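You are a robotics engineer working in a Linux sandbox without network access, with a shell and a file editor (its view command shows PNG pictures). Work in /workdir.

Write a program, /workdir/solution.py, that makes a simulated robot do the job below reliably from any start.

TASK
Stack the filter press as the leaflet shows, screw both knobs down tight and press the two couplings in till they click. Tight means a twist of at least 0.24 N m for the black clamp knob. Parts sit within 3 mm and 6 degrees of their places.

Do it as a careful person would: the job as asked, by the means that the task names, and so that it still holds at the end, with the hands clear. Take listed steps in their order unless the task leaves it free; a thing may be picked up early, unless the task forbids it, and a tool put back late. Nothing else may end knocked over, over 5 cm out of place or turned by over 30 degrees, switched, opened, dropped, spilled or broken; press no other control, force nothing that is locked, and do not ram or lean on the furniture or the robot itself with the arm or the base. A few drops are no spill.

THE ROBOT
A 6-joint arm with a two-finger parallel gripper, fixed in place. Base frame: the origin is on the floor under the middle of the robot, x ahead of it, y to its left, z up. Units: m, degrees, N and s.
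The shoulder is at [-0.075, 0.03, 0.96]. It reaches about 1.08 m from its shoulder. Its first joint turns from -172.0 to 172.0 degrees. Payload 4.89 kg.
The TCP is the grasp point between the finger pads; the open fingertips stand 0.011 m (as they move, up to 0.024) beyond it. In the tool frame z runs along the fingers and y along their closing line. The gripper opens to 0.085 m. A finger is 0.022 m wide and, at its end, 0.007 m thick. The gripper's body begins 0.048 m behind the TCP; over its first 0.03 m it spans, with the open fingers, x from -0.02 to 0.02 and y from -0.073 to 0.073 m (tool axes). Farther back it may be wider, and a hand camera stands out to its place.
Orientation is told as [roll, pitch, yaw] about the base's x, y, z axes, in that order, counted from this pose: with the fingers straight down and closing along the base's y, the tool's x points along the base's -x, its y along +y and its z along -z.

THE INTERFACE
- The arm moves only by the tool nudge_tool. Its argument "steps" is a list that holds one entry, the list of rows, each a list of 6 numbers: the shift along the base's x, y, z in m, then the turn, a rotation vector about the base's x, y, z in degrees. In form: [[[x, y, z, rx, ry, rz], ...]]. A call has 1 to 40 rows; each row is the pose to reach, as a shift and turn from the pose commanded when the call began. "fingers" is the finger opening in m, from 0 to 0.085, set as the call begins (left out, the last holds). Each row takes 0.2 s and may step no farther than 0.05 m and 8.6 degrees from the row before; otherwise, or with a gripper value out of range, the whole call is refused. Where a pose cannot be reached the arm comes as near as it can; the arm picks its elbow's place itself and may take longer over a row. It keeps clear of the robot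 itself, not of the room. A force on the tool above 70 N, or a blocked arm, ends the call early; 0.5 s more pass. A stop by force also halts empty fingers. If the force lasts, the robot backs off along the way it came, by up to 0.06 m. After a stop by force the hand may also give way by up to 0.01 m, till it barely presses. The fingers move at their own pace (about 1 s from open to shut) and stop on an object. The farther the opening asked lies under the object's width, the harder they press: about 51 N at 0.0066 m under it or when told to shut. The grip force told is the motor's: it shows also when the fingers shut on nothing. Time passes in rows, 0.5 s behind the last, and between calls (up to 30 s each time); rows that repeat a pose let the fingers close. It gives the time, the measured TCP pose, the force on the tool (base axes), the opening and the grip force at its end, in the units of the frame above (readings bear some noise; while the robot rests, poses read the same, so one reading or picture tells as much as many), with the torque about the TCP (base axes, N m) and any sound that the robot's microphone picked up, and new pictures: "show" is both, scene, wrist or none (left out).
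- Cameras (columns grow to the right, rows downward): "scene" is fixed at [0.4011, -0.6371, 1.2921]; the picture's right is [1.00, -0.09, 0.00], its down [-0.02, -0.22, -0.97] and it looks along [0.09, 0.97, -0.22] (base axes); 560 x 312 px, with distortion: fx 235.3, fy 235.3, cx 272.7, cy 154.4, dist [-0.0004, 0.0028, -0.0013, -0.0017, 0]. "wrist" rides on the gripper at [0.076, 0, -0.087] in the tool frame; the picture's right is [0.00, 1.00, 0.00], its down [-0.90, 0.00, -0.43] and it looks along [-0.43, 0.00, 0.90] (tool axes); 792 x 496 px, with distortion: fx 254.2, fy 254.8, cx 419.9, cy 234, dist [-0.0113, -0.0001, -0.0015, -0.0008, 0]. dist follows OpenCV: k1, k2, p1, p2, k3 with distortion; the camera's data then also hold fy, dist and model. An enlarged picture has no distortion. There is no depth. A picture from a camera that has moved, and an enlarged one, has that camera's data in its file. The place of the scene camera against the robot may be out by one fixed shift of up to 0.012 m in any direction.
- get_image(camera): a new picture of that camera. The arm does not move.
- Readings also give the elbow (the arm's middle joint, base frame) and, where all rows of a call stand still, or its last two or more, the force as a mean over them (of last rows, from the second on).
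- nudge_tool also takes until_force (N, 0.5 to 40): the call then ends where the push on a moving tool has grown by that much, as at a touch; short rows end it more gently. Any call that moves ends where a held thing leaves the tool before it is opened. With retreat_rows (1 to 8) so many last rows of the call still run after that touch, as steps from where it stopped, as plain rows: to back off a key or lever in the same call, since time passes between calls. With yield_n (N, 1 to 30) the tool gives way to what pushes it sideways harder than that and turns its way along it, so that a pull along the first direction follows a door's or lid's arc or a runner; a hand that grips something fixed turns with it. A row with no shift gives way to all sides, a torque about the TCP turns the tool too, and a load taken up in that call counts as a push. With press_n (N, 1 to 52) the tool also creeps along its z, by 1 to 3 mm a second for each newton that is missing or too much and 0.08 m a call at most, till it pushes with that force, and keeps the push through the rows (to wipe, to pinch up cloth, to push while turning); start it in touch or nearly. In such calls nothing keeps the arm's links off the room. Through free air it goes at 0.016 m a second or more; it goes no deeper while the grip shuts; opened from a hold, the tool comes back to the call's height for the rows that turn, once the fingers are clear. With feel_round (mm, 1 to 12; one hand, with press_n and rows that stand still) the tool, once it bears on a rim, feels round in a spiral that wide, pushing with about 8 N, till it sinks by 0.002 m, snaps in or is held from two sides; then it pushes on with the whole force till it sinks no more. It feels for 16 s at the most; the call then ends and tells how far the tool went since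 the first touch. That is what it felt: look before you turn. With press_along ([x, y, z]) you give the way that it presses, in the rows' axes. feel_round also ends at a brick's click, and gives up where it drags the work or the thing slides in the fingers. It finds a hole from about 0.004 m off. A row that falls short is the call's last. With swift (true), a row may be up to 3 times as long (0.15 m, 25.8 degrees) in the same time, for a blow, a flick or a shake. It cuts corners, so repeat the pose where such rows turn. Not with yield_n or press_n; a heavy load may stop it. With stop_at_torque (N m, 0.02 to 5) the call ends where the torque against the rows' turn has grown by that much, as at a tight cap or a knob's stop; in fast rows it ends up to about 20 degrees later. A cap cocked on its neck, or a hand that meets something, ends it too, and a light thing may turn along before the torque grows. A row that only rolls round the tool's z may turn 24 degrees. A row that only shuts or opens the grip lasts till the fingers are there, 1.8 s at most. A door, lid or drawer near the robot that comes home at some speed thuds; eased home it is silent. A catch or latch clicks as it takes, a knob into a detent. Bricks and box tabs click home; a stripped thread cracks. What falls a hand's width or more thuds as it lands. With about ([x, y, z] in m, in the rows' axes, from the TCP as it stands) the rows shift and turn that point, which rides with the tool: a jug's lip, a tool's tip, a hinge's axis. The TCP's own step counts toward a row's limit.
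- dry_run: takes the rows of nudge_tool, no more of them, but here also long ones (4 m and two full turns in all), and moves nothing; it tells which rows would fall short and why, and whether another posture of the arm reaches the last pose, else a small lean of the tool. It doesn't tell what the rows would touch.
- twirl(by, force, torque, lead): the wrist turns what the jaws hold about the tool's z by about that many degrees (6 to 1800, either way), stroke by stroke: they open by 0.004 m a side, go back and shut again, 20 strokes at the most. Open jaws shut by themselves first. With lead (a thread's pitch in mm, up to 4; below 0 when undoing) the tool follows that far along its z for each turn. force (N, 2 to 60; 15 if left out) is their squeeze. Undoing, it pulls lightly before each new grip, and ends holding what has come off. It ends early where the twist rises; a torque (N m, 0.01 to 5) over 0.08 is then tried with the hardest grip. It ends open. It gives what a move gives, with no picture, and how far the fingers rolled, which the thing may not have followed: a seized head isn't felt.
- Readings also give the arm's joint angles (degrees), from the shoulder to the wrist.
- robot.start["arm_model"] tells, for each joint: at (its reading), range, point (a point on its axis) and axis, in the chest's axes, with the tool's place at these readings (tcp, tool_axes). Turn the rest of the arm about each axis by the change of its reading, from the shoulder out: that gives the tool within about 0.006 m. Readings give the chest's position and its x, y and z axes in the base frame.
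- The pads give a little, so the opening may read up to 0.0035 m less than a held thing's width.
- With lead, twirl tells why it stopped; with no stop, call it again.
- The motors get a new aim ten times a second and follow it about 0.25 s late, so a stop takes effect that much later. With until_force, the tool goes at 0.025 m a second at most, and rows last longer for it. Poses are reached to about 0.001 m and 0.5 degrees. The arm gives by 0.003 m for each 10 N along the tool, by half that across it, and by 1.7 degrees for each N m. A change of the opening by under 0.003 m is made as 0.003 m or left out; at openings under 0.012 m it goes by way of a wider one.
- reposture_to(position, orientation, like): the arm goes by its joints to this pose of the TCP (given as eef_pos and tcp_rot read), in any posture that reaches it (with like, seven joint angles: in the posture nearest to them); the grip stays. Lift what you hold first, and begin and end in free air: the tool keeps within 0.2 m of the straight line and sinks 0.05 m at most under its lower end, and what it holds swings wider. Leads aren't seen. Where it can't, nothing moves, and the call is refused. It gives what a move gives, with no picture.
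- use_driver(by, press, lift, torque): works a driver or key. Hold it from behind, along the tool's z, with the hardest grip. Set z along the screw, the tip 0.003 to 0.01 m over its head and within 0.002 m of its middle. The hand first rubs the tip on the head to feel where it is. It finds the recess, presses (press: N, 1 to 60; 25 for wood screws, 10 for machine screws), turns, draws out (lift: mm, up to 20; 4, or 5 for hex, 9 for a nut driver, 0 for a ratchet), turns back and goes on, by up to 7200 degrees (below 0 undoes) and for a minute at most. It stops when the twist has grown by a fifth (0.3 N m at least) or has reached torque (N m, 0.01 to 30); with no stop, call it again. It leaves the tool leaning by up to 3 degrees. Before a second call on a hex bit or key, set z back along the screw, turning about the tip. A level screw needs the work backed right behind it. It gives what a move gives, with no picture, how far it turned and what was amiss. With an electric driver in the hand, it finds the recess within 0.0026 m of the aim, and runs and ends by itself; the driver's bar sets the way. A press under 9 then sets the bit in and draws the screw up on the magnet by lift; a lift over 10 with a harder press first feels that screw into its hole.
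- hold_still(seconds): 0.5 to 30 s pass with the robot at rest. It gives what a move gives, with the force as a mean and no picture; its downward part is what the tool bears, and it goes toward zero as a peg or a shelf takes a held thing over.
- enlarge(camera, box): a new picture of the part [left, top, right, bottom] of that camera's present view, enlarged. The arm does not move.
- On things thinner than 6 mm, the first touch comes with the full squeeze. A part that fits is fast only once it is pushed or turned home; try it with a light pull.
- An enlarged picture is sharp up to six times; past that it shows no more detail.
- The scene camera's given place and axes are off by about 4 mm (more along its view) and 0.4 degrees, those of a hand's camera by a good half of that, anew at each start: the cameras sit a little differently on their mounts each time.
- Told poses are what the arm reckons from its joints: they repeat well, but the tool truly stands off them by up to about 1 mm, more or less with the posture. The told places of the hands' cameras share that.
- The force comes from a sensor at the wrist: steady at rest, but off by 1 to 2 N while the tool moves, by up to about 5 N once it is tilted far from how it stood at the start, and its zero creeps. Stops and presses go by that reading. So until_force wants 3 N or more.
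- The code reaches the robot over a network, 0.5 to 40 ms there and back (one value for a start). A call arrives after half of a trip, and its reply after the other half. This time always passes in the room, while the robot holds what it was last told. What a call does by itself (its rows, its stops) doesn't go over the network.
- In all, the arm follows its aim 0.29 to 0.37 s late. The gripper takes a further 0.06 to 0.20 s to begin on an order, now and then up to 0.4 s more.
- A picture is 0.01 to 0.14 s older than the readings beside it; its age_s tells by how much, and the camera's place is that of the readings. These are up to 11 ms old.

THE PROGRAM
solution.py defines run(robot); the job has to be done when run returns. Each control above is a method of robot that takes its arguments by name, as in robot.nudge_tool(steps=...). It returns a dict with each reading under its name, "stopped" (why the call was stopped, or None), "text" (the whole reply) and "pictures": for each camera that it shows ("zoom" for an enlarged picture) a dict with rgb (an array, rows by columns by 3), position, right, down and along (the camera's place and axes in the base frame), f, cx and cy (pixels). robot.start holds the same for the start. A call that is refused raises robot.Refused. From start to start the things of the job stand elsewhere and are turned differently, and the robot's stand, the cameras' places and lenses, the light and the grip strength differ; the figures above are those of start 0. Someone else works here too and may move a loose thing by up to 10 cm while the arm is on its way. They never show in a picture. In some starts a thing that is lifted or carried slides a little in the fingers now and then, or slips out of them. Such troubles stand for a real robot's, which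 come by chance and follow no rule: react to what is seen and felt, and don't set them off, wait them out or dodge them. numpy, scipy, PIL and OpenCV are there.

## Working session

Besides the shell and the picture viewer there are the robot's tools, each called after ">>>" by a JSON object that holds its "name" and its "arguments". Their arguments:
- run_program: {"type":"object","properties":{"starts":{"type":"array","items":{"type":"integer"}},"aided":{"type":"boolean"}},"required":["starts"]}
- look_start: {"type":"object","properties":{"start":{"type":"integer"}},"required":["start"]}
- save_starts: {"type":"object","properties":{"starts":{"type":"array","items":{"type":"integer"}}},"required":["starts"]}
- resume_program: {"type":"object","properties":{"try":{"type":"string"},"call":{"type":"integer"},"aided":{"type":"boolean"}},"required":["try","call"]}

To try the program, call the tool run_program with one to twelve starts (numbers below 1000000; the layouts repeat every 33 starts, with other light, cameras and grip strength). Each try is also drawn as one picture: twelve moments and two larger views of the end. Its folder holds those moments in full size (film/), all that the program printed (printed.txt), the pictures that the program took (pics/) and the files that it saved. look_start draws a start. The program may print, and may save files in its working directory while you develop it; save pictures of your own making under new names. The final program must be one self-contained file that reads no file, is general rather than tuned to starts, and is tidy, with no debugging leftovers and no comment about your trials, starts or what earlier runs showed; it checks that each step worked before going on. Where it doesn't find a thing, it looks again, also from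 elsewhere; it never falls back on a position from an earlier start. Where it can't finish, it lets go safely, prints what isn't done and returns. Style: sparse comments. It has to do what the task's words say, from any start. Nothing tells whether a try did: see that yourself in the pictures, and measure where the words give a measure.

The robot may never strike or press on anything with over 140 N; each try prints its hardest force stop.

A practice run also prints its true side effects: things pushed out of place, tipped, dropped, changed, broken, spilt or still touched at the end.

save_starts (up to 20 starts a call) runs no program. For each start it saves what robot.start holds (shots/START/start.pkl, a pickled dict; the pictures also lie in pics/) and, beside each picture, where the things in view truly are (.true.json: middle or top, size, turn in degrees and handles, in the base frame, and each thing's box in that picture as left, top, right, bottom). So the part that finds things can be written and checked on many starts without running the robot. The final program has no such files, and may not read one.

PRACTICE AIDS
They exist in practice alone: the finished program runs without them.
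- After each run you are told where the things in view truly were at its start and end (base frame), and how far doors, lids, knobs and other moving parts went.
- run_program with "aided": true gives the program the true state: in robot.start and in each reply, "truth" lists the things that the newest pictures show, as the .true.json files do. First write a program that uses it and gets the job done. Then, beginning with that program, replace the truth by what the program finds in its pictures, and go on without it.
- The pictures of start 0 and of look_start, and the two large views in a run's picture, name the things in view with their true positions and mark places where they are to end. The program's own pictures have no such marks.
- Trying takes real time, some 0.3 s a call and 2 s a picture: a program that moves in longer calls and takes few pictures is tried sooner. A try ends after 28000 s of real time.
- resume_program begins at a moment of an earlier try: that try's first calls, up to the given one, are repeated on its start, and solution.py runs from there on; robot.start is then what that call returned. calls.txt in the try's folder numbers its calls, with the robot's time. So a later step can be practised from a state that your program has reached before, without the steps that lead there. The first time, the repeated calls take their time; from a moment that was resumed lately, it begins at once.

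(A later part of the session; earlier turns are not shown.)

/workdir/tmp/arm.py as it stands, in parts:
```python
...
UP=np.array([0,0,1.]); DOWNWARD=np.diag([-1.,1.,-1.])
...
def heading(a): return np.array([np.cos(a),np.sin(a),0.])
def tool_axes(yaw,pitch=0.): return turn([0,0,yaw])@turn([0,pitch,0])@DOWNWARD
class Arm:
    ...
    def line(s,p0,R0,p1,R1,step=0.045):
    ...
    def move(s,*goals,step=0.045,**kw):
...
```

```bash
cd /workdir; ls; ls runs tmp src
```

```text
lib0.py
pics
runs
shots
solution.py
src
start0
tmp
runs:
002_start1
004_start2
005_start2
006_start2
007_start2
008_start2
009_start2
010_start2
011_start2
012_start2
013_start11
013_start17
014_start0
014_start1
014_start10
014_start2
014_start3
014_start4
014_start5
014_start6
014_start7
014_start8
014_start9
015_start12
015_start13
015_start14
015_start15
015_start16
015_start18
015_start19
015_start20
015_start21
015_start22
016_start23
016_start24
016_start25
016_start26
016_start27
016_start28
016_start29
016_start30
016_start31
016_start32

src:

tmp:
anchors.py
arm.py
cal.py
cal2.py
cal3.py
cmp.py
core.py
m.png
m2.npy
meas.py
mont.py
mt.py
stat.py
stat2.py
v.py
```

```bash
cd /workdir; cat tmp/arm.py; cat tmp/core.py; cat lib0.py
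```

```text
import numpy as np, cv2, pickle
from scipy.spatial.transform import Rotation
UP=np.array([0,0,1.]); DOWNWARD=np.diag([-1.,1.,-1.])
def unit(v): return v/np.linalg.norm(v)
def turn(v): return cv2.Rodrigues(np.asarray(v,float))[0]
def heading(a): return np.array([np.cos(a),np.sin(a),0.])
def tool_axes(yaw,pitch=0.): return turn([0,0,yaw])@turn([0,pitch,0])@DOWNWARD
class Arm:
    def __init__(s,robot):
        s.robot=robot; s.last=robot.start; m=robot.start['arm_model']
        P,A=np.array(m['point']),np.array(m['axis'])
        s.hub=np.array(robot.start['chest position'])+P[0]
        s.upper=np.linalg.norm(np.cross(P[3]-P[1],A[1])); s.fore=np.linalg.norm(np.cross(P[4]-P[3],A[1]))
        s.side=(P[5]-P[0])@A[1]; s.wrist=abs((P[6]-P[5])@A[5]); s.hand=(m['tcp']-P[5])@A[6]
        s.sync()
    def pose(s): return np.array(s.last['eef_pos'],float),Rotation.from_euler('xyz',s.last['tcp_rot'],degrees=True).as_matrix()@DOWNWARD
    def sync(s): s.p,s.R=s.pose()
    def posture(s,p,z):
        w=p-s.hand*z-s.hub; a=np.arctan2(w[1],w[0])-np.arcsin(min(1,s.side/np.hypot(w[0],w[1])))
        n=heading(a+np.pi/2); u=unit(np.cross(z,n)); return w-s.wrist*u-s.side*n,u,n
    def roll(s,p,R):
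        u=s.posture(p,R[:,2])[1]; return np.arctan2(u@R[:,1],-u@R[:,0])
    def line(s,p0,R0,p1,R1,step=0.045):
        r0,r1=s.roll(p0,R0),s.roll(p1,R1); n=max(1,int(np.ceil(np.linalg.norm(p1-p0)/step)))
        while True:
            out=[]
            for t in np.arange(1,n+1)/n:
                p=p0+t*(p1-p0); z=unit((1-t)*R0[:,2]+t*R1[:,2]); x=turn(z*(r0+t*(r1-r0)))@-s.posture(p,z)[1]
                out.append((p,np.stack([x,np.cross(z,x),z],1)))
            Rs=[R0]+[R for _,R in out]
            worst=max(np.degrees(Rotation.from_matrix(b@a.T).magnitude()) for a,b in zip(Rs,Rs[1:]))
            if worst<8.2: return out
            n=int(np.ceil(n*worst/8))
    def move(s,*goals,step=0.045,**kw):
        poses=[]; p,R=s.p,s.R
        for q,Q in goals:
            q=np.array(q,float); poses+=s.line(p,R,q,Q,step); p,R=q,Q
        poses.append(poses[-1])
        while poses:
            rows=[]
            for p,R in poses[:40]:
                rv=Rotation.from_matrix(R@s.R.T).as_rotvec(degrees=True)
                if np.linalg.norm(rv)>165: break
                rows.append([*map(float,p-s.p),*map(float,rv)])
            end=poses[len(rows)-1]; poses=poses[len(rows):]
            s.last=s.robot.nudge_tool(steps=[rows],**{k:v for k,v in kw.items() if k!='show' or not poses})
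            if s.last['stopped']: print(s.last['stopped']); s.sync(); break
            s.p,s.R=end
        return s.last
import numpy as np, cv2
from scipy.spatial.transform import Rotation as Rot
def rotvec(v): return cv2.Rodrigues(np.asarray(v,float))[0]
def rz(a):
    c,s=np.cos(a),np.sin(a); return np.array([[c,-s,0],[s,c,0],[0,0,1.]])
class View:
    def __init__(s,pic,mount=np.zeros(6)):
        s.rgb=pic['rgb']; s.f=np.array([pic['f'],pic.get('fy',pic['f'])]); s.c=np.array([pic['cx'],pic['cy']])-0.5
        s.dist=pic.get('dist'); s.p0=np.array(pic['position'],float)
        u,_,vt=np.linalg.svd(np.stack([pic['right'],pic['down'],pic['along']],1)); s.R0=u@vt
        s.place(mount); s.img=cv2.GaussianBlur(s.rgb.astype(np.float32),(0,0),0.8)
    def place(s,m):
        s.p=s.p0+s.R0@m[:3]; s.R=s.R0@rotvec(m[3:6])
    def project(s,P):
        d=(P-s.p)@s.R; x,y=d[...,0]/d[...,2],d[...,1]/d[...,2]
        if s.dist is not None:
            k1,k2,p1,p2,k3=s.dist; r2=x*x+y*y; k=1+r2*(k1+r2*(k2+r2*k3))
            x,y=x*k+2*p1*x*y+p2*(r2+2*x*x), y*k+p1*(r2+2*y*y)+2*p2*x*y
        return np.stack([x,y],-1)*s.f+s.c
    def sample(s,uv):
        uv=uv.astype(np.float32); return cv2.remap(s.img,uv[...,0],uv[...,1],cv2.INTER_LINEAR,borderMode=cv2.BORDER_REPLICATE)
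def edges(v,P,T,reach):
    uv=v.project(P); t=v.project(P+1e-4*T)-uv; t/=np.linalg.norm(t,axis=1)[:,None]+1e-12
    n=np.stack([t[:,1],-t[:,0]],1); s=np.arange(-reach-1.5,reach+1.6,0.5)
    prof=sum(v.sample(uv[:,None]+s[None,:,None]*n[:,None]+k*t[:,None]) for k in(-1.5,0,1.5))/3
    g=np.linalg.norm(prof[:,2:]-prof[:,:-2],axis=2); s=s[1:-1]
    pk=(g[:,1:-1]>=g[:,2:])&(g[:,1:-1]>g[:,:-2])
    sc=np.where(pk,np.sqrt(g[:,1:-1])*np.exp(-0.5*(s[1:-1]/reach)**2*2),0); i=sc.argmax(1)+1; k=np.arange(len(i))
    a,b,c=g[k,i-1],g[k,i],g[k,i+1]; off=s[i]+0.5*0.5*(a-c)/np.minimum(a-2*b+c,-1e-6)
    h,w=v.img.shape[:2]
    ok=(sc.max(1)>0)&(b>3)&(uv[:,0]>3)&(uv[:,1]>3)&(uv[:,0]<w-4)&(uv[:,1]<h-4)
    return uv+off[:,None]*n,n,ok
def fit(shape,x0,views,reaches,sig):
    x=np.array(x0,float); sig=np.array(sig,float); free=np.nonzero(sig)[0]
    for reach in reaches:
        obs=[]
        for v in views:
            P,T,keep=shape(x,v); q,n,ok=edges(v,P,T,reach); obs.append((q,n,ok&keep))
        def res(x): return np.concatenate([((v.project(shape(x,v)[0])-q)*n).sum(1)[ok] for v,(q,n,ok) in zip(views,obs)])
        r=res(x); J=np.stack([(res(x+np.eye(len(x))[i]*1e-6)-r)/1e-6 for i in free],1); d=np.zeros(len(free))
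        for it in range(8):
            e=r+J@d; w=1/(1+(e/max(0.7,reach*0.5*0.7**it))**2)**2
            d=-np.linalg.solve(J.T@(J*w[:,None])+np.diag(1/sig[free]**2),J.T@(w*r)+(x-x0)[free]/sig[free]**2)
        x[free]+=d
    e=res(x); res(x)
    return x,e
def arc(cx,cy,r,a0,a1,n,z=0):
    a=a0+(a1-a0)*(np.arange(n)+.5)/n
    return np.stack([cx+r*np.cos(a),cy+r*np.sin(a),z+0*a],1),np.stack([-np.sin(a),np.cos(a),0*a],1)
def seg(p,q,n):
    p,q=np.array(p,float),np.array(q,float); u=(np.arange(n)+.5)/n
    return p+u[:,None]*(q-p),np.tile((q-p)/np.linalg.norm(q-p),(n,1))
def cat(*L): return np.vstack([l[0] for l in L]),np.vstack([l[1] for l in L])
def outline(fl,hw,tip,r):
    c=tip-r; d=np.array([fl-c,hw]); th=np.arctan2(d[1],d[0])-np.arccos(r/np.linalg.norm(d))
    tp=[c+r*np.cos(th),r*np.sin(th),0]
    h=cat(seg([fl,-hw,0],[tp[0],-tp[1],0],16),arc(c,0,r,-th,th,10),seg(tp,[fl,hw,0],16),seg([fl,hw,0],[-fl,hw,0],16))
    return cat(h,(h[0]*[-1,-1,1],h[1]*[-1,-1,1]))
def draw(v,P,scale=1,col=(255,0,0),im=None):
    if im is None: im=cv2.resize(v.rgb,None,fx=scale,fy=scale,interpolation=cv2.INTER_CUBIC)
    for u in (v.project(P)+.5)*scale-.5: cv2.circle(im,tuple(np.round(u*16).astype(int).tolist()),12,col,-1,cv2.LINE_AA,4)
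    return im
import numpy as np, cv2, pickle
from scipy.spatial.transform import Rotation as Rot
R0=np.diag([-1.,1.,-1.])
def rot_of(rpy): return Rot.from_euler('xyz',rpy,degrees=True).as_matrix()
class Arm:
    def __init__(s,robot):
        s.r=robot; s.last=robot.start; s.sync()
    def sync(s):
        s.p=np.array(s.last['eef_pos'],float); s.R=rot_of(s.last['tcp_rot'])
    def go(s,p,R,step=0.045,**kw):
        p=np.array(p,float)
        rv=Rot.from_matrix(R@s.R.T).as_rotvec(degrees=True); d=p-s.p
        n=max(1,int(np.ceil(max(np.linalg.norm(d)/step,np.linalg.norm(rv)/8))))
        rows=[list(map(float,np.r_[d,rv]*(i+1)/n)) for i in range(n)]
        rows.append(rows[-1])
        s.last=s.r.nudge_tool(steps=[rows],**kw)
        if s.last['stopped']: s.sync()
        else: s.p,s.R=p,R
        return s.last
def ypr(yaw,pitch=0):
    return (Rot.from_euler('z',yaw,degrees=True)*Rot.from_euler('y',pitch,degrees=True)).as_matrix()
def proj(c,P):
    d=np.asarray(P,float)-c['position']; z=d@c['along']
    x=d@c['right']/z; y=d@c['down']/z
    if 'dist' in c:
        k1,k2,p1,p2,k3=c['dist']; r2=x*x+y*y; k=1+k1*r2+k2*r2*r2+k3*r2**3
        x,y=x*k+2*p1*x*y+p2*(r2+2*x*x), y*k+p1*(r2+2*y*y)+2*p2*x*y
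    return np.stack([c['cx']+c['f']*x,c['cy']+c.get('fy',c['f'])*y],-1)
def zoom_at(robot,c,P,half):
    u,v=proj(c,P); h=c['f']*half/((np.array(P)-c['position'])@c['along']); h=max(h,42); w=h*1.597
    return robot.enlarge(camera='wrist',box=[int(u-w),int(v-h),int(u+w),int(v+h)])['pictures']['zoom']
def tip(w): return 0.011+np.sqrt(0.0575**2-(w/2-0.0055)**2)-0.044
def brief(r,tag=''):
    extra=[l for l in r['text'].split('\n') if not l.startswith(('t:','eef_pos','tcp_rot','ft_force','torque:','opening','grasp_force','joint','elbow','chest'))]
    print(tag,r['t'],r['eef_pos'],r['tcp_rot'],'F',r['ft_force'],'T',r['torque'],r['opening'],r['grasp_force'],extra)
def grip(a,w,n=6,**kw):
    a.last=a.r.nudge_tool(steps=[[[0]*6]*n],fingers=w,**kw); return a.last
```

```bash
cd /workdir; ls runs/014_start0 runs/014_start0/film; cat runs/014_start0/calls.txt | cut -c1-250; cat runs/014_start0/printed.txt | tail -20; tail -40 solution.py
```

```text
runs/014_start0:
calls.txt
film
film.png
pics
printed.txt
solution.py
survey.pkl

runs/014_start0/film:
00_0s.png
01_0s.png
02_7s.png
03_7s.png
04_7s.png
05_7s.png
06_13s.png
07_13s.png
08_13s.png
09_13s.png
10_17s.png
11_17s.png
1 1.9 s nudge_tool
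2 3.1 s nudge_tool
3 4.8 s nudge_tool
4 6.6 s nudge_tool
5 7.5 s nudge_tool
6 10.3 s nudge_tool
7 12.8 s nudge_tool
8 15.0 s nudge_tool
9 17.3 s nudge_tool
10 17.3 s enlarge
stopped in row 2: the force on the tool passed its limit at 86 N (the readings are from after the stop); the commanded pose is now the measured one
            for t in np.arange(1,n+1)/n:
                p=p0+t*(p1-p0); z=unit((1-t)*R0[:,2]+t*R1[:,2]); x=turn(z*(r0+t*(r1-r0)))@-s.posture(p,z)[1]
                out.append((p,np.stack([x,np.cross(z,x),z],1)))
            Rs=[R0]+[R for _,R in out]
            worst=max(np.degrees(Rotation.from_matrix(b@a.T).magnitude()) for a,b in zip(Rs,Rs[1:]))
            if worst<8.2: return out
            n=int(np.ceil(n*worst/8))
    def move(s,*goals,step=0.045,**kw):
        poses=[]; p,R=s.p,s.R
        for q,Q in goals:
            q=np.array(q,float); poses+=s.line(p,R,q,Q,step); p,R=q,Q
        poses.append(poses[-1])
        while poses:
            rows=[]
            for p,R in poses[:40]:
                rv=Rotation.from_matrix(R@s.R.T).as_rotvec(degrees=True)
                if np.linalg.norm(rv)>165: break
                rows.append([*map(float,p-s.p),*map(float,rv)])
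            end=poses[len(rows)-1]; poses=poses[len(rows):]
            s.last=s.robot.nudge_tool(steps=[rows],**{k:v for k,v in kw.items() if k!='show' or not poses})
            if s.last['stopped']: print(s.last['stopped']); s.sync(); break
            s.p,s.R=end
        return s.last
def run(robot):
    a=Arm(robot); out={'start':robot.start}; D=np.radians
    def shot(name,p,R,**kw):
        r=a.move((p,R),show='wrist',**kw); out[name]=(r['pictures']['wrist'],r['truth'],r['eef_pos'],r['tcp_rot'],r['joint angles'])
        e=a.roll(*a.pose())*180/np.pi-r['joint angles'][6]
        if abs(e)>1: print('roll error',e)
    hub=a.hub*[1,1,0]
    a.move((np.r_[a.p[:2],1.2],a.R))
    shot('over',hub+0.5*heading(D(10))+1.27*UP,tool_axes(D(10),D(-8)))
    w=[t for t in robot.start['truth']+out['over'][1] if 'white filter' in t['name']][0]
    f=D(w['yaw']+90); c=np.r_[w['centre'][:2],0]+0.177*heading(f+np.pi/2)
    az=np.arctan2(c[1],c[0]-0.06); rc=np.linalg.norm(c-hub)
    for i,(da,r,pi) in enumerate([(-24,0.52,8),(0,0.52,8),(27,0.52,8),(25,0.76,-8),(0,0.76,-8),(-22,0.76,-8)]):
        b=az+D(da); shot(f's{i}',hub+r*heading(b)+1.1*UP,tool_axes(b,D(pi)))
    shot('leaf',c+0.0*heading(f)+1.1*UP,tool_axes(f,D(-50)))
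    out['leafz']=robot.enlarge(camera='wrist',box=[235,30,605,262])['pictures']['zoom']
    pickle.dump(out,open('survey.pkl','wb'))
```

View /workdir/start0/pics/000_scene.png

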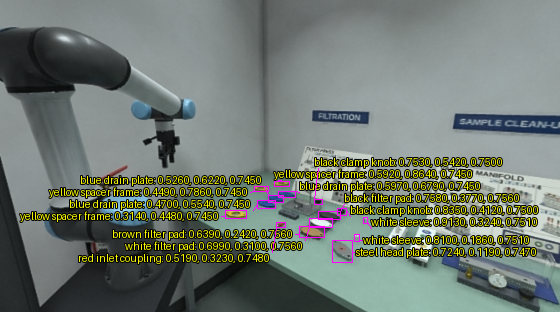

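```bash
cd /workdir; python3 -c "
import pickle,numpy as np
o=pickle.load(open('runs/014_start0/survey.pkl','rb'))
for k in ['over','s0','s1','s2','s3','s4','s5','leaf']: print(k,o[k][2],o[k][3],o[k][4])
for t in o['over'][1]: print(t['name'],np.round(t['centre'],3) if 'centre' in t else t)
"
```

```text
over [0.1048, 0.3899, 1.2105] [0.4, -1.0, 1.2] [64.0, -16.0, 0.0, 93.8, 78.7, 90.7, 62.7]
s0 [0.1119, 0.4472, 1.0409] [-2.2, 14.6, 7.0] [60.2, -2.9, 0.0, 106.3, 92.7, 79.8, 51.9]
s1 [0.0184, 0.6275, 1.0402] [0.0, 15.2, 31.6] [77.3, 22.5, 0.0, 76.4, 88.2, 79.2, 44.7]
s2 [0.018, 0.6297, 1.0397] [1.4, 15.1, 32.3] [77.0, 22.0, 0.0, 77.3, 89.5, 78.5, 43.9]
s3 [0.3793, 0.69, 1.1007] [-1.3, -8.2, 64.6] [55.0, 31.6, 0.0, 58.0, 97.9, 89.9, -9.5]
s4 [0.6407, 0.4902, 1.1002] [-1.0, -8.3, 39.9] [29.9, 31.4, 0.0, 58.2, 98.0, 89.6, -9.9]
s5 [0.7818, 0.2366, 1.0996] [-1.3, -8.4, 17.8] [8.0, 31.3, 0.0, 58.5, 98.3, 89.9, -9.8]
leaf [0.5641, 0.4266, 1.1002] [-1.3, -50.2, 48.4] [21.4, 7.1, 0.0, 113.7, 168.1, 70.8, -18.0]
blue drain plate [0.47  0.554 0.745]
white filter pad [0.699 0.31  0.756]
yellow spacer frame [0.314 0.448 0.745]
blue drain plate [0.526 0.622 0.745]
black filter pad [0.758 0.377 0.756]
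yellow spacer frame [0.449 0.786 0.745]
blue drain plate [0.597 0.679 0.745]
brown filter pad [0.639 0.242 0.756]
yellow spacer frame [0.592 0.864 0.745]
steel head plate [0.724 0.119 0.747]
white sleeve [0.913 0.324 0.751]
white sleeve [0.81  0.186 0.751]
black clamp knob [0.753 0.542 0.75 ]
black clamp knob [0.835 0.412 0.75 ]
red inlet coupling [0.519 0.323 0.748]
green outlet coupling [0.326 0.648 0.748]
```

View /workdir/runs/014_start0/film.png

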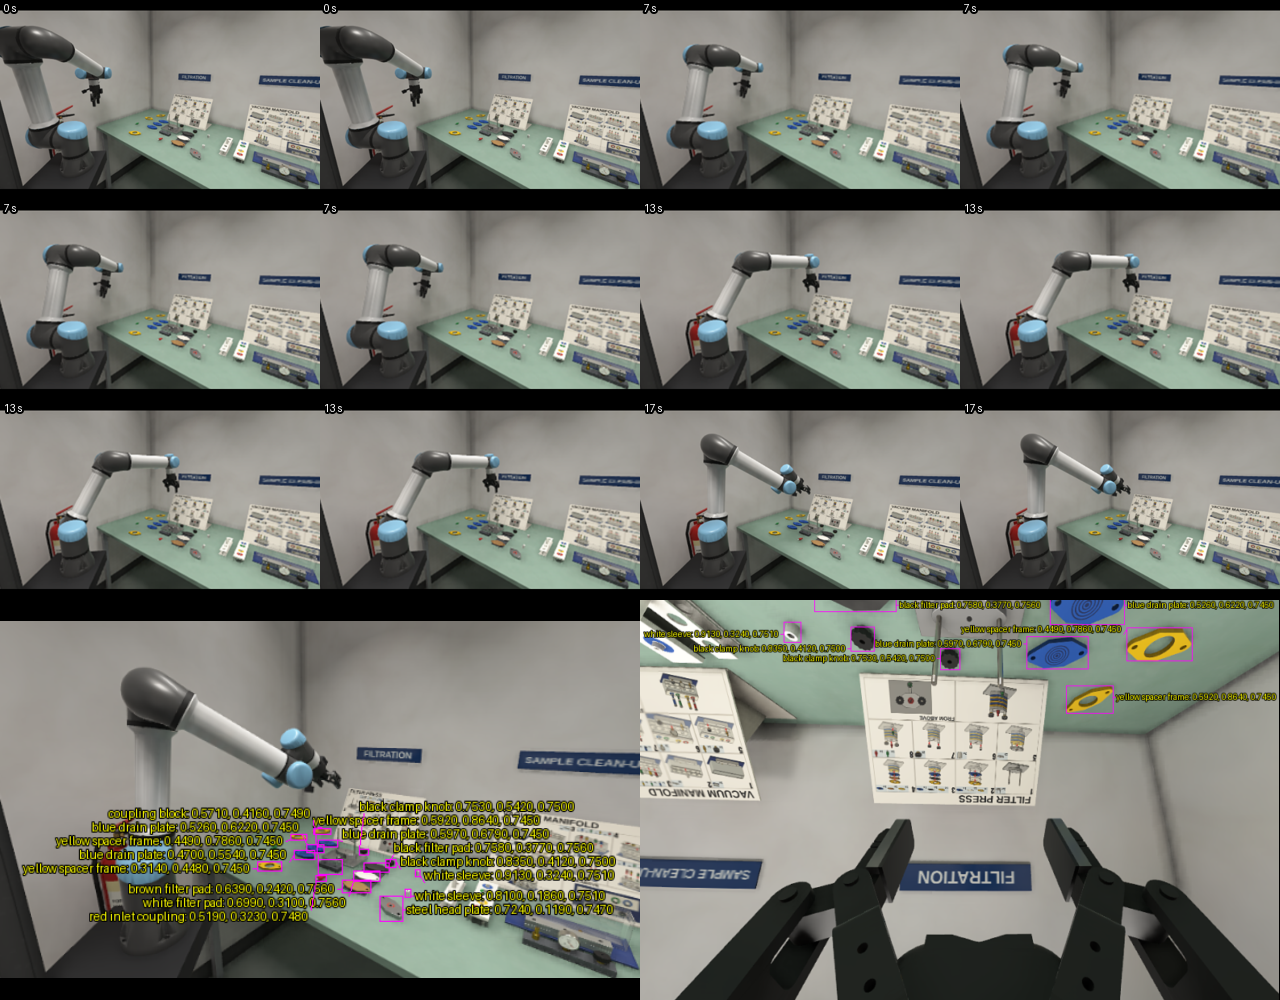

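```bash
cd /workdir; cp solution.py tmp/survey_solution.py; cat tmp/arm.py > solution.py; cat >> solution.py <<'EOF'
def run(robot):
    a=Arm(robot); D=np.radians
    hub=a.hub*[1,1,0]
    r=a.move((np.r_[a.p[:2],1.2],a.R)); print(r['text'])
    g=(hub+0.5*heading(D(10))+1.27*UP,tool_axes(D(10),D(-8)))
    poses=a.line(a.p,a.R,*g)
    rows=[[*map(float,p-a.p),*map(float,Rotation.from_matrix(R@a.R.T).as_rotvec(degrees=True))] for p,R in poses]
    d=robot.dry_run(steps=[rows]); print({k:v for k,v in d.items() if k!='pictures'})
    r=a.move(g); print(r['stopped'],r['text'])
EOF
```

```text
(no output)
```

>>> {"name": "run_program", "arguments": {"starts": [0]}}

```text
start 0: the program ran to its end; ended at 3 s after 3 calls; force stops 0; side effects: none; picture: runs/017_start0/film.png
truly, at the start (base frame, m): blue drain plate middle [0.47, 0.554, 0.745], turned -39.0 degrees; white filter pad middle [0.699, 0.31, 0.756], turned -41.0 degrees; yellow spacer frame middle [0.314, 0.448, 0.745], turned 160.0 degrees; blue drain plate middle [0.526, 0.622, 0.745], turned -46.0 degrees; black filter pad middle [0.758, 0.377, 0.756], turned -41.0 degrees; yellow spacer frame middle [0.449, 0.786, 0.745], turned -42.0 degrees; blue drain plate middle [0.597, 0.679, 0.745], turned -35.0 degrees; brown filter pad middle [0.639, 0.242, 0.756], turned -41.0 degrees; yellow spacer frame middle [0.592, 0.864, 0.745], turned 7.0 degrees; steel head plate middle [0.724, 0.119, 0.747], turned 100.0 degrees; white sleeve middle [0.913, 0.324, 0.751], turned -161.0 degrees; white sleeve middle [0.81, 0.186, 0.751], turned -57.0 degrees; black clamp knob middle [0.753, 0.542, 0.75], turned 40.0 degrees; black clamp knob middle [0.835, 0.412, 0.75], turned 64.0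 degrees; red inlet coupling middle [0.519, 0.323, 0.748], turned 117.0 degrees
truly, at the end (base frame, m): blue drain plate middle [0.47, 0.554, 0.745], turned -39.0 degrees; white filter pad middle [0.699, 0.31, 0.756], turned -41.0 degrees; yellow spacer frame middle [0.314, 0.448, 0.745], turned 160.0 degrees; blue drain plate middle [0.526, 0.622, 0.745], turned -46.0 degrees; black filter pad middle [0.758, 0.377, 0.756], turned -41.0 degrees; yellow spacer frame middle [0.449, 0.786, 0.745], turned -42.0 degrees; blue drain plate middle [0.597, 0.679, 0.745], turned -35.0 degrees; brown filter pad middle [0.639, 0.242, 0.756], turned -41.0 degrees; yellow spacer frame middle [0.592, 0.864, 0.745], turned 7.0 degrees; steel head plate middle [0.724, 0.119, 0.747], turned 100.0 degrees; white sleeve middle [0.913, 0.324, 0.751], turned -161.0 degrees; white sleeve middle [0.81, 0.186, 0.751], turned -57.0 degrees; black clamp knob middle [0.753, 0.542, 0.75], turned 40.0 degrees; black clamp knob middle [0.835, 0.412, 0.75], turned 64.0 degrees; red inlet coupling middle [0.519, 0.323, 0.748], turned 117.0 degrees; green outlet coupling middle [0.326, 0.648, 0.748], turned -50.0 degrees
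t: 1.9
eef_pos: [0.0215, 0.4448, 1.2]
tcp_rot: [0.0, 0.1, 0.1]
ft_force: [0.1, -0.3, -0.7]
torque: [0.04, 0.0, -0.02]
opening: 0.0853
grasp_force: 0.1
joint angles: [77.4, -8.3, 0.0, 89.3, 81.0, 89.9, 77.4]
elbow: [0.04, -0.0579, 1.381]
joints allow a turn about the tool's z of: [90.0, -250.0]
chest position: [0.0, 0.0, 0.96]
chest axes: [[1.0, 0.0, 0.0], [0.0, 1.0, 0.0], [0.0, 0.0, 1.0]]
{'stopped': None, 'text': "would fall short: row 3, 4, 5, 6, 7, 8, 9, 10, 11, 12, 13, 14, 15 (row 3: the arm would meet the robot's body; short by 0.028 m and 0.0 degrees; another posture of the arm reaches the last pose)", 'would fall short': "row 3, 4, 5, 6, 7, 8, 9, 10, 11, 12, 13, 14, 15 (row 3: the arm would meet the robot's body; short by 0.028 m and 0.0 degrees; another posture of the arm reaches the last pose)"}
None t: 3.1
eef_pos: [0.1051, 0.3891, 1.211]
tcp_rot: [0.4, -1.3, 1.2]
ft_force: [-0.3, -0.4, 0.1]
torque: [0.06, -0.04, 0.0]
opening: 0.0853
grasp_force: 0.0
joint angles: [64.0, -16.1, 0.0, 93.9, 78.8, 91.0, 62.8]
elbow: [0.0021, -0.1029, 1.3681]
out of reach, approached as far as the arm can: row 3 (row 3: the arm would meet the robot's body; short by 0.028 m and 0.0 degrees)
joints allow a turn about the tool's z of: [110.0, -230.0]
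chest position: [0.0, 0.0, 0.96]
chest axes: [[1.0, -0.0001, 0.0], [0.0001, 1.0, 0.0], [0.0, 0.0, 1.0]]
```

```bash
cd /workdir
cat > tmp/leaf.py <<'EOF'
import pickle,glob,numpy as np,cv2,re
fs=sorted(glob.glob('runs/01[3-6]_start*/survey.pkl'),key=lambda f:int(re.search(r'start(\d+)',f)[1]))
ims=[]
for f in fs:
    o=pickle.load(open(f,'rb')); n=int(re.search(r'start(\d+)',f)[1])
    order=[]
    for k in ['over','s1','s4']:
        order.append(''.join(t['name'][:2]+' ' for t in o[k][1] if 'pad' in t['name']))
    print(n,order)
    im=o['leafz']['rgb'][::-1,::-1]; ims.append(cv2.putText(cv2.resize(im,None,fx=1,fy=1,interpolation=cv2.INTER_AREA),str(n),(5,30),0,1,(255,0,0),2))
print(ims[0].shape)
pickle.dump(ims,open('tmp/leafs.pkl','wb'))
cv2.imwrite('tmp/m.png',np.vstack([np.hstack(ims[i:i+2]) for i in (0,2)])[...,::-1])
EOF
python3 tmp/leaf.py | awk '{$1="";print}' | sort | uniq -c
```

```text
      1  792, 3)
     33  ['wh bl br ', 'wh bl br ', 'wh bl br ']
```

View /workdir/tmp/m.png

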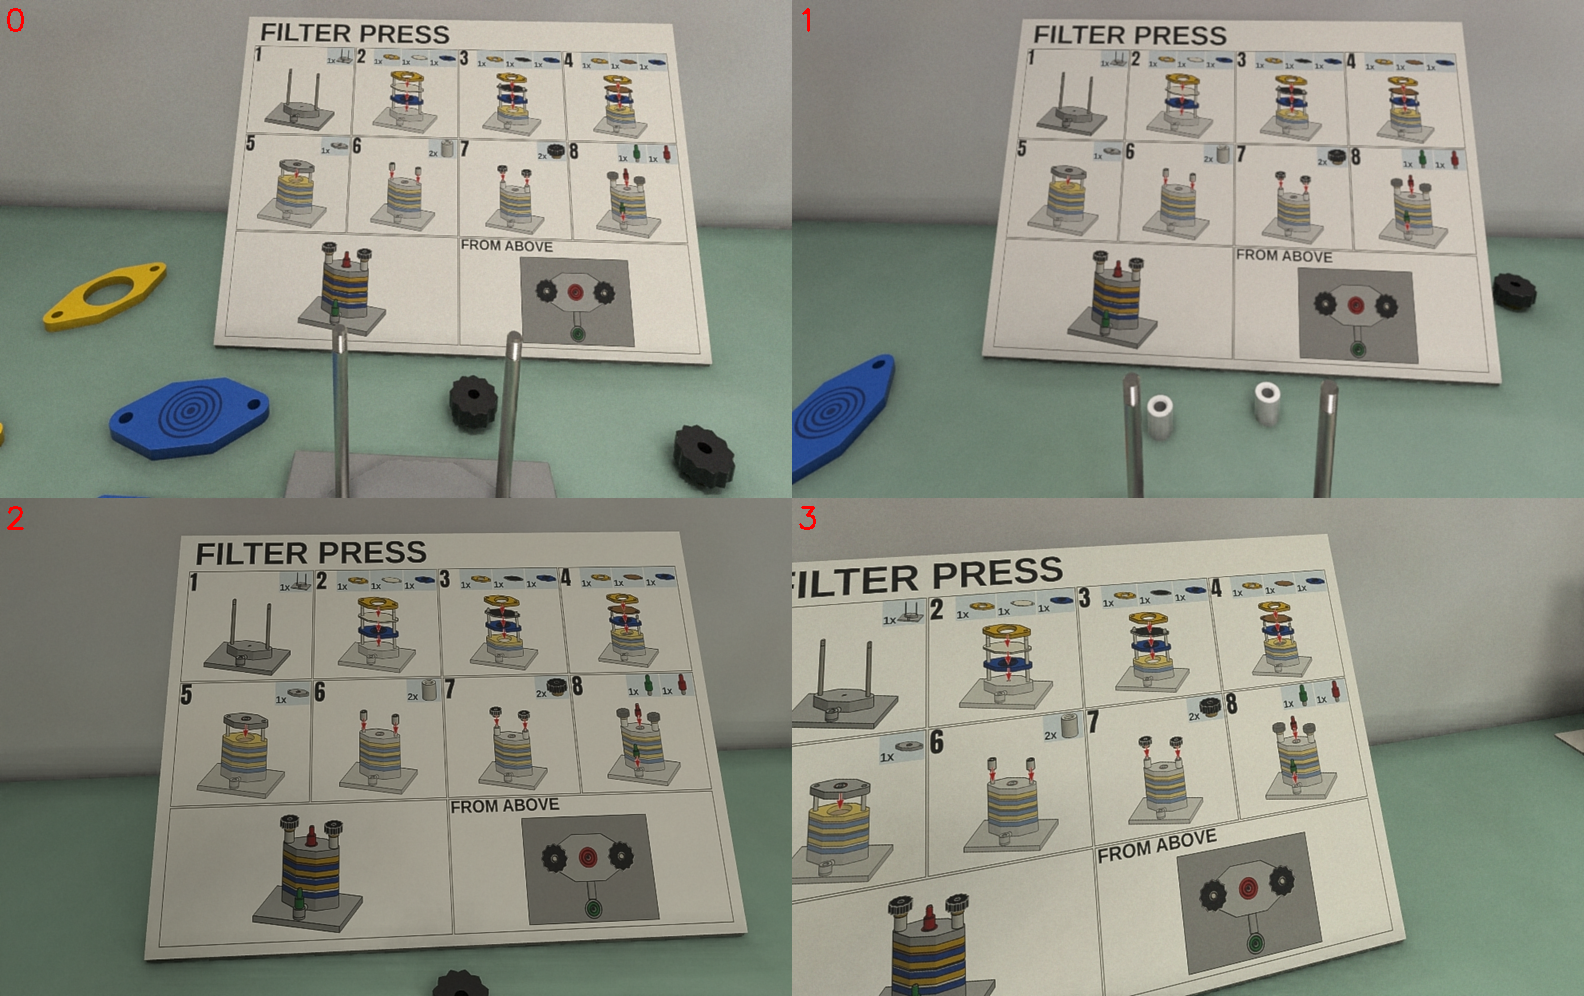

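```bash
cd /workdir; cat > tmp/leaf2.py <<'EOF'
import pickle,numpy as np,cv2
ims=pickle.load(open('tmp/leafs.pkl','rb'))
t=[cv2.resize(im[0:230,150:780],None,fx=0.62,fy=0.62,interpolation=cv2.INTER_AREA) for im in ims[4:]]
while len(t)%4: t.append(t[0]*0)
cv2.imwrite('tmp/m.png',np.vstack([np.hstack(t[i:i+4]) for i in range(0,len(t),4)])[...,::-1])
EOF
python3 tmp/leaf2.py
cat > tmp/data.py <<'EOF'
import pickle,glob,re,numpy as np
FS={int(re.search(r'start(\d+)',f)[1]):f for f in glob.glob('/workdir/runs/01[3-6]_start*/survey.pkl')}
def load(n): return pickle.load(open(FS[n],'rb'))
KEYS=['over','s0','s1','s2','s3','s4','s5','leaf']
def truth(o):
    out=[]
    for k in KEYS:
        for t in o[k][1]:
            if 'centre' in t and not any(u['name']==t['name'] and np.linalg.norm(np.subtract(u['centre'],t['centre']))<0.003 for u in out): out.append(t)
    return out
EOF
python3 -c "
import sys; sys.path.insert(0,'tmp')
from data import *
o=load(5)
for t in truth(o): print({k:(np.round(v,3).tolist() if not isinstance(v,(str,dict)) else v) for k,v in t.items() if k in('name','centre','size','yaw')})
"
```

```text
{'name': 'blue drain plate', 'centre': [0.52, 0.657, 0.745], 'size': [0.114, 0.056, 0.01], 'yaw': -144.0}
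{'name': 'white filter pad', 'centre': [0.805, 0.402, 0.756], 'size': [0.114, 0.056, 0.004], 'yaw': -45.0}
{'name': 'yellow spacer frame', 'centre': [0.297, 0.651, 0.745], 'size': [0.114, 0.056, 0.01], 'yaw': 89.0}
{'name': 'blue drain plate', 'centre': [0.489, 0.416, 0.745], 'size': [0.114, 0.056, 0.01], 'yaw': -72.0}
{'name': 'black filter pad', 'centre': [0.868, 0.465, 0.756], 'size': [0.114, 0.056, 0.004], 'yaw': -45.0}
{'name': 'yellow spacer frame', 'centre': [0.412, 0.748, 0.745], 'size': [0.114, 0.056, 0.01], 'yaw': -82.0}
{'name': 'blue drain plate', 'centre': [0.462, 0.899, 0.745], 'size': [0.114, 0.056, 0.01], 'yaw': 93.0}
{'name': 'brown filter pad', 'centre': [0.741, 0.338, 0.756], 'size': [0.114, 0.056, 0.004], 'yaw': -45.0}
{'name': 'yellow spacer frame', 'centre': [0.387, 0.545, 0.745], 'size': [0.114, 0.056, 0.01], 'yaw': 54.0}
{'name': 'steel head plate', 'centre': [0.73, 0.171, 0.747], 'size': [0.114, 0.056, 0.014], 'yaw': -100.0}
{'name': 'white sleeve', 'centre': [0.729, 0.632, 0.751], 'size': [0.018, 0.018, 0.022], 'yaw': -33.0}
{'name': 'white sleeve', 'centre': [0.982, 0.468, 0.751], 'size': [0.018, 0.018, 0.022], 'yaw': 142.0}
{'name': 'black clamp knob', 'centre': [0.888, 0.333, 0.75], 'size': [0.036, 0.036, 0.021], 'yaw': 115.0}
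{'name': 'black clamp knob', 'centre': [0.835, 0.278, 0.75], 'size': [0.036, 0.036, 0.021], 'yaw': 74.0}
{'name': 'red inlet coupling', 'centre': [0.606, 0.623, 0.748], 'size': [0.017, 0.017, 0.046], 'yaw': -46.0}
{'name': 'green outlet coupling', 'centre': [0.646, 0.371, 0.748], 'size': [0.017, 0.017, 0.046], 'yaw': 157.0}
```

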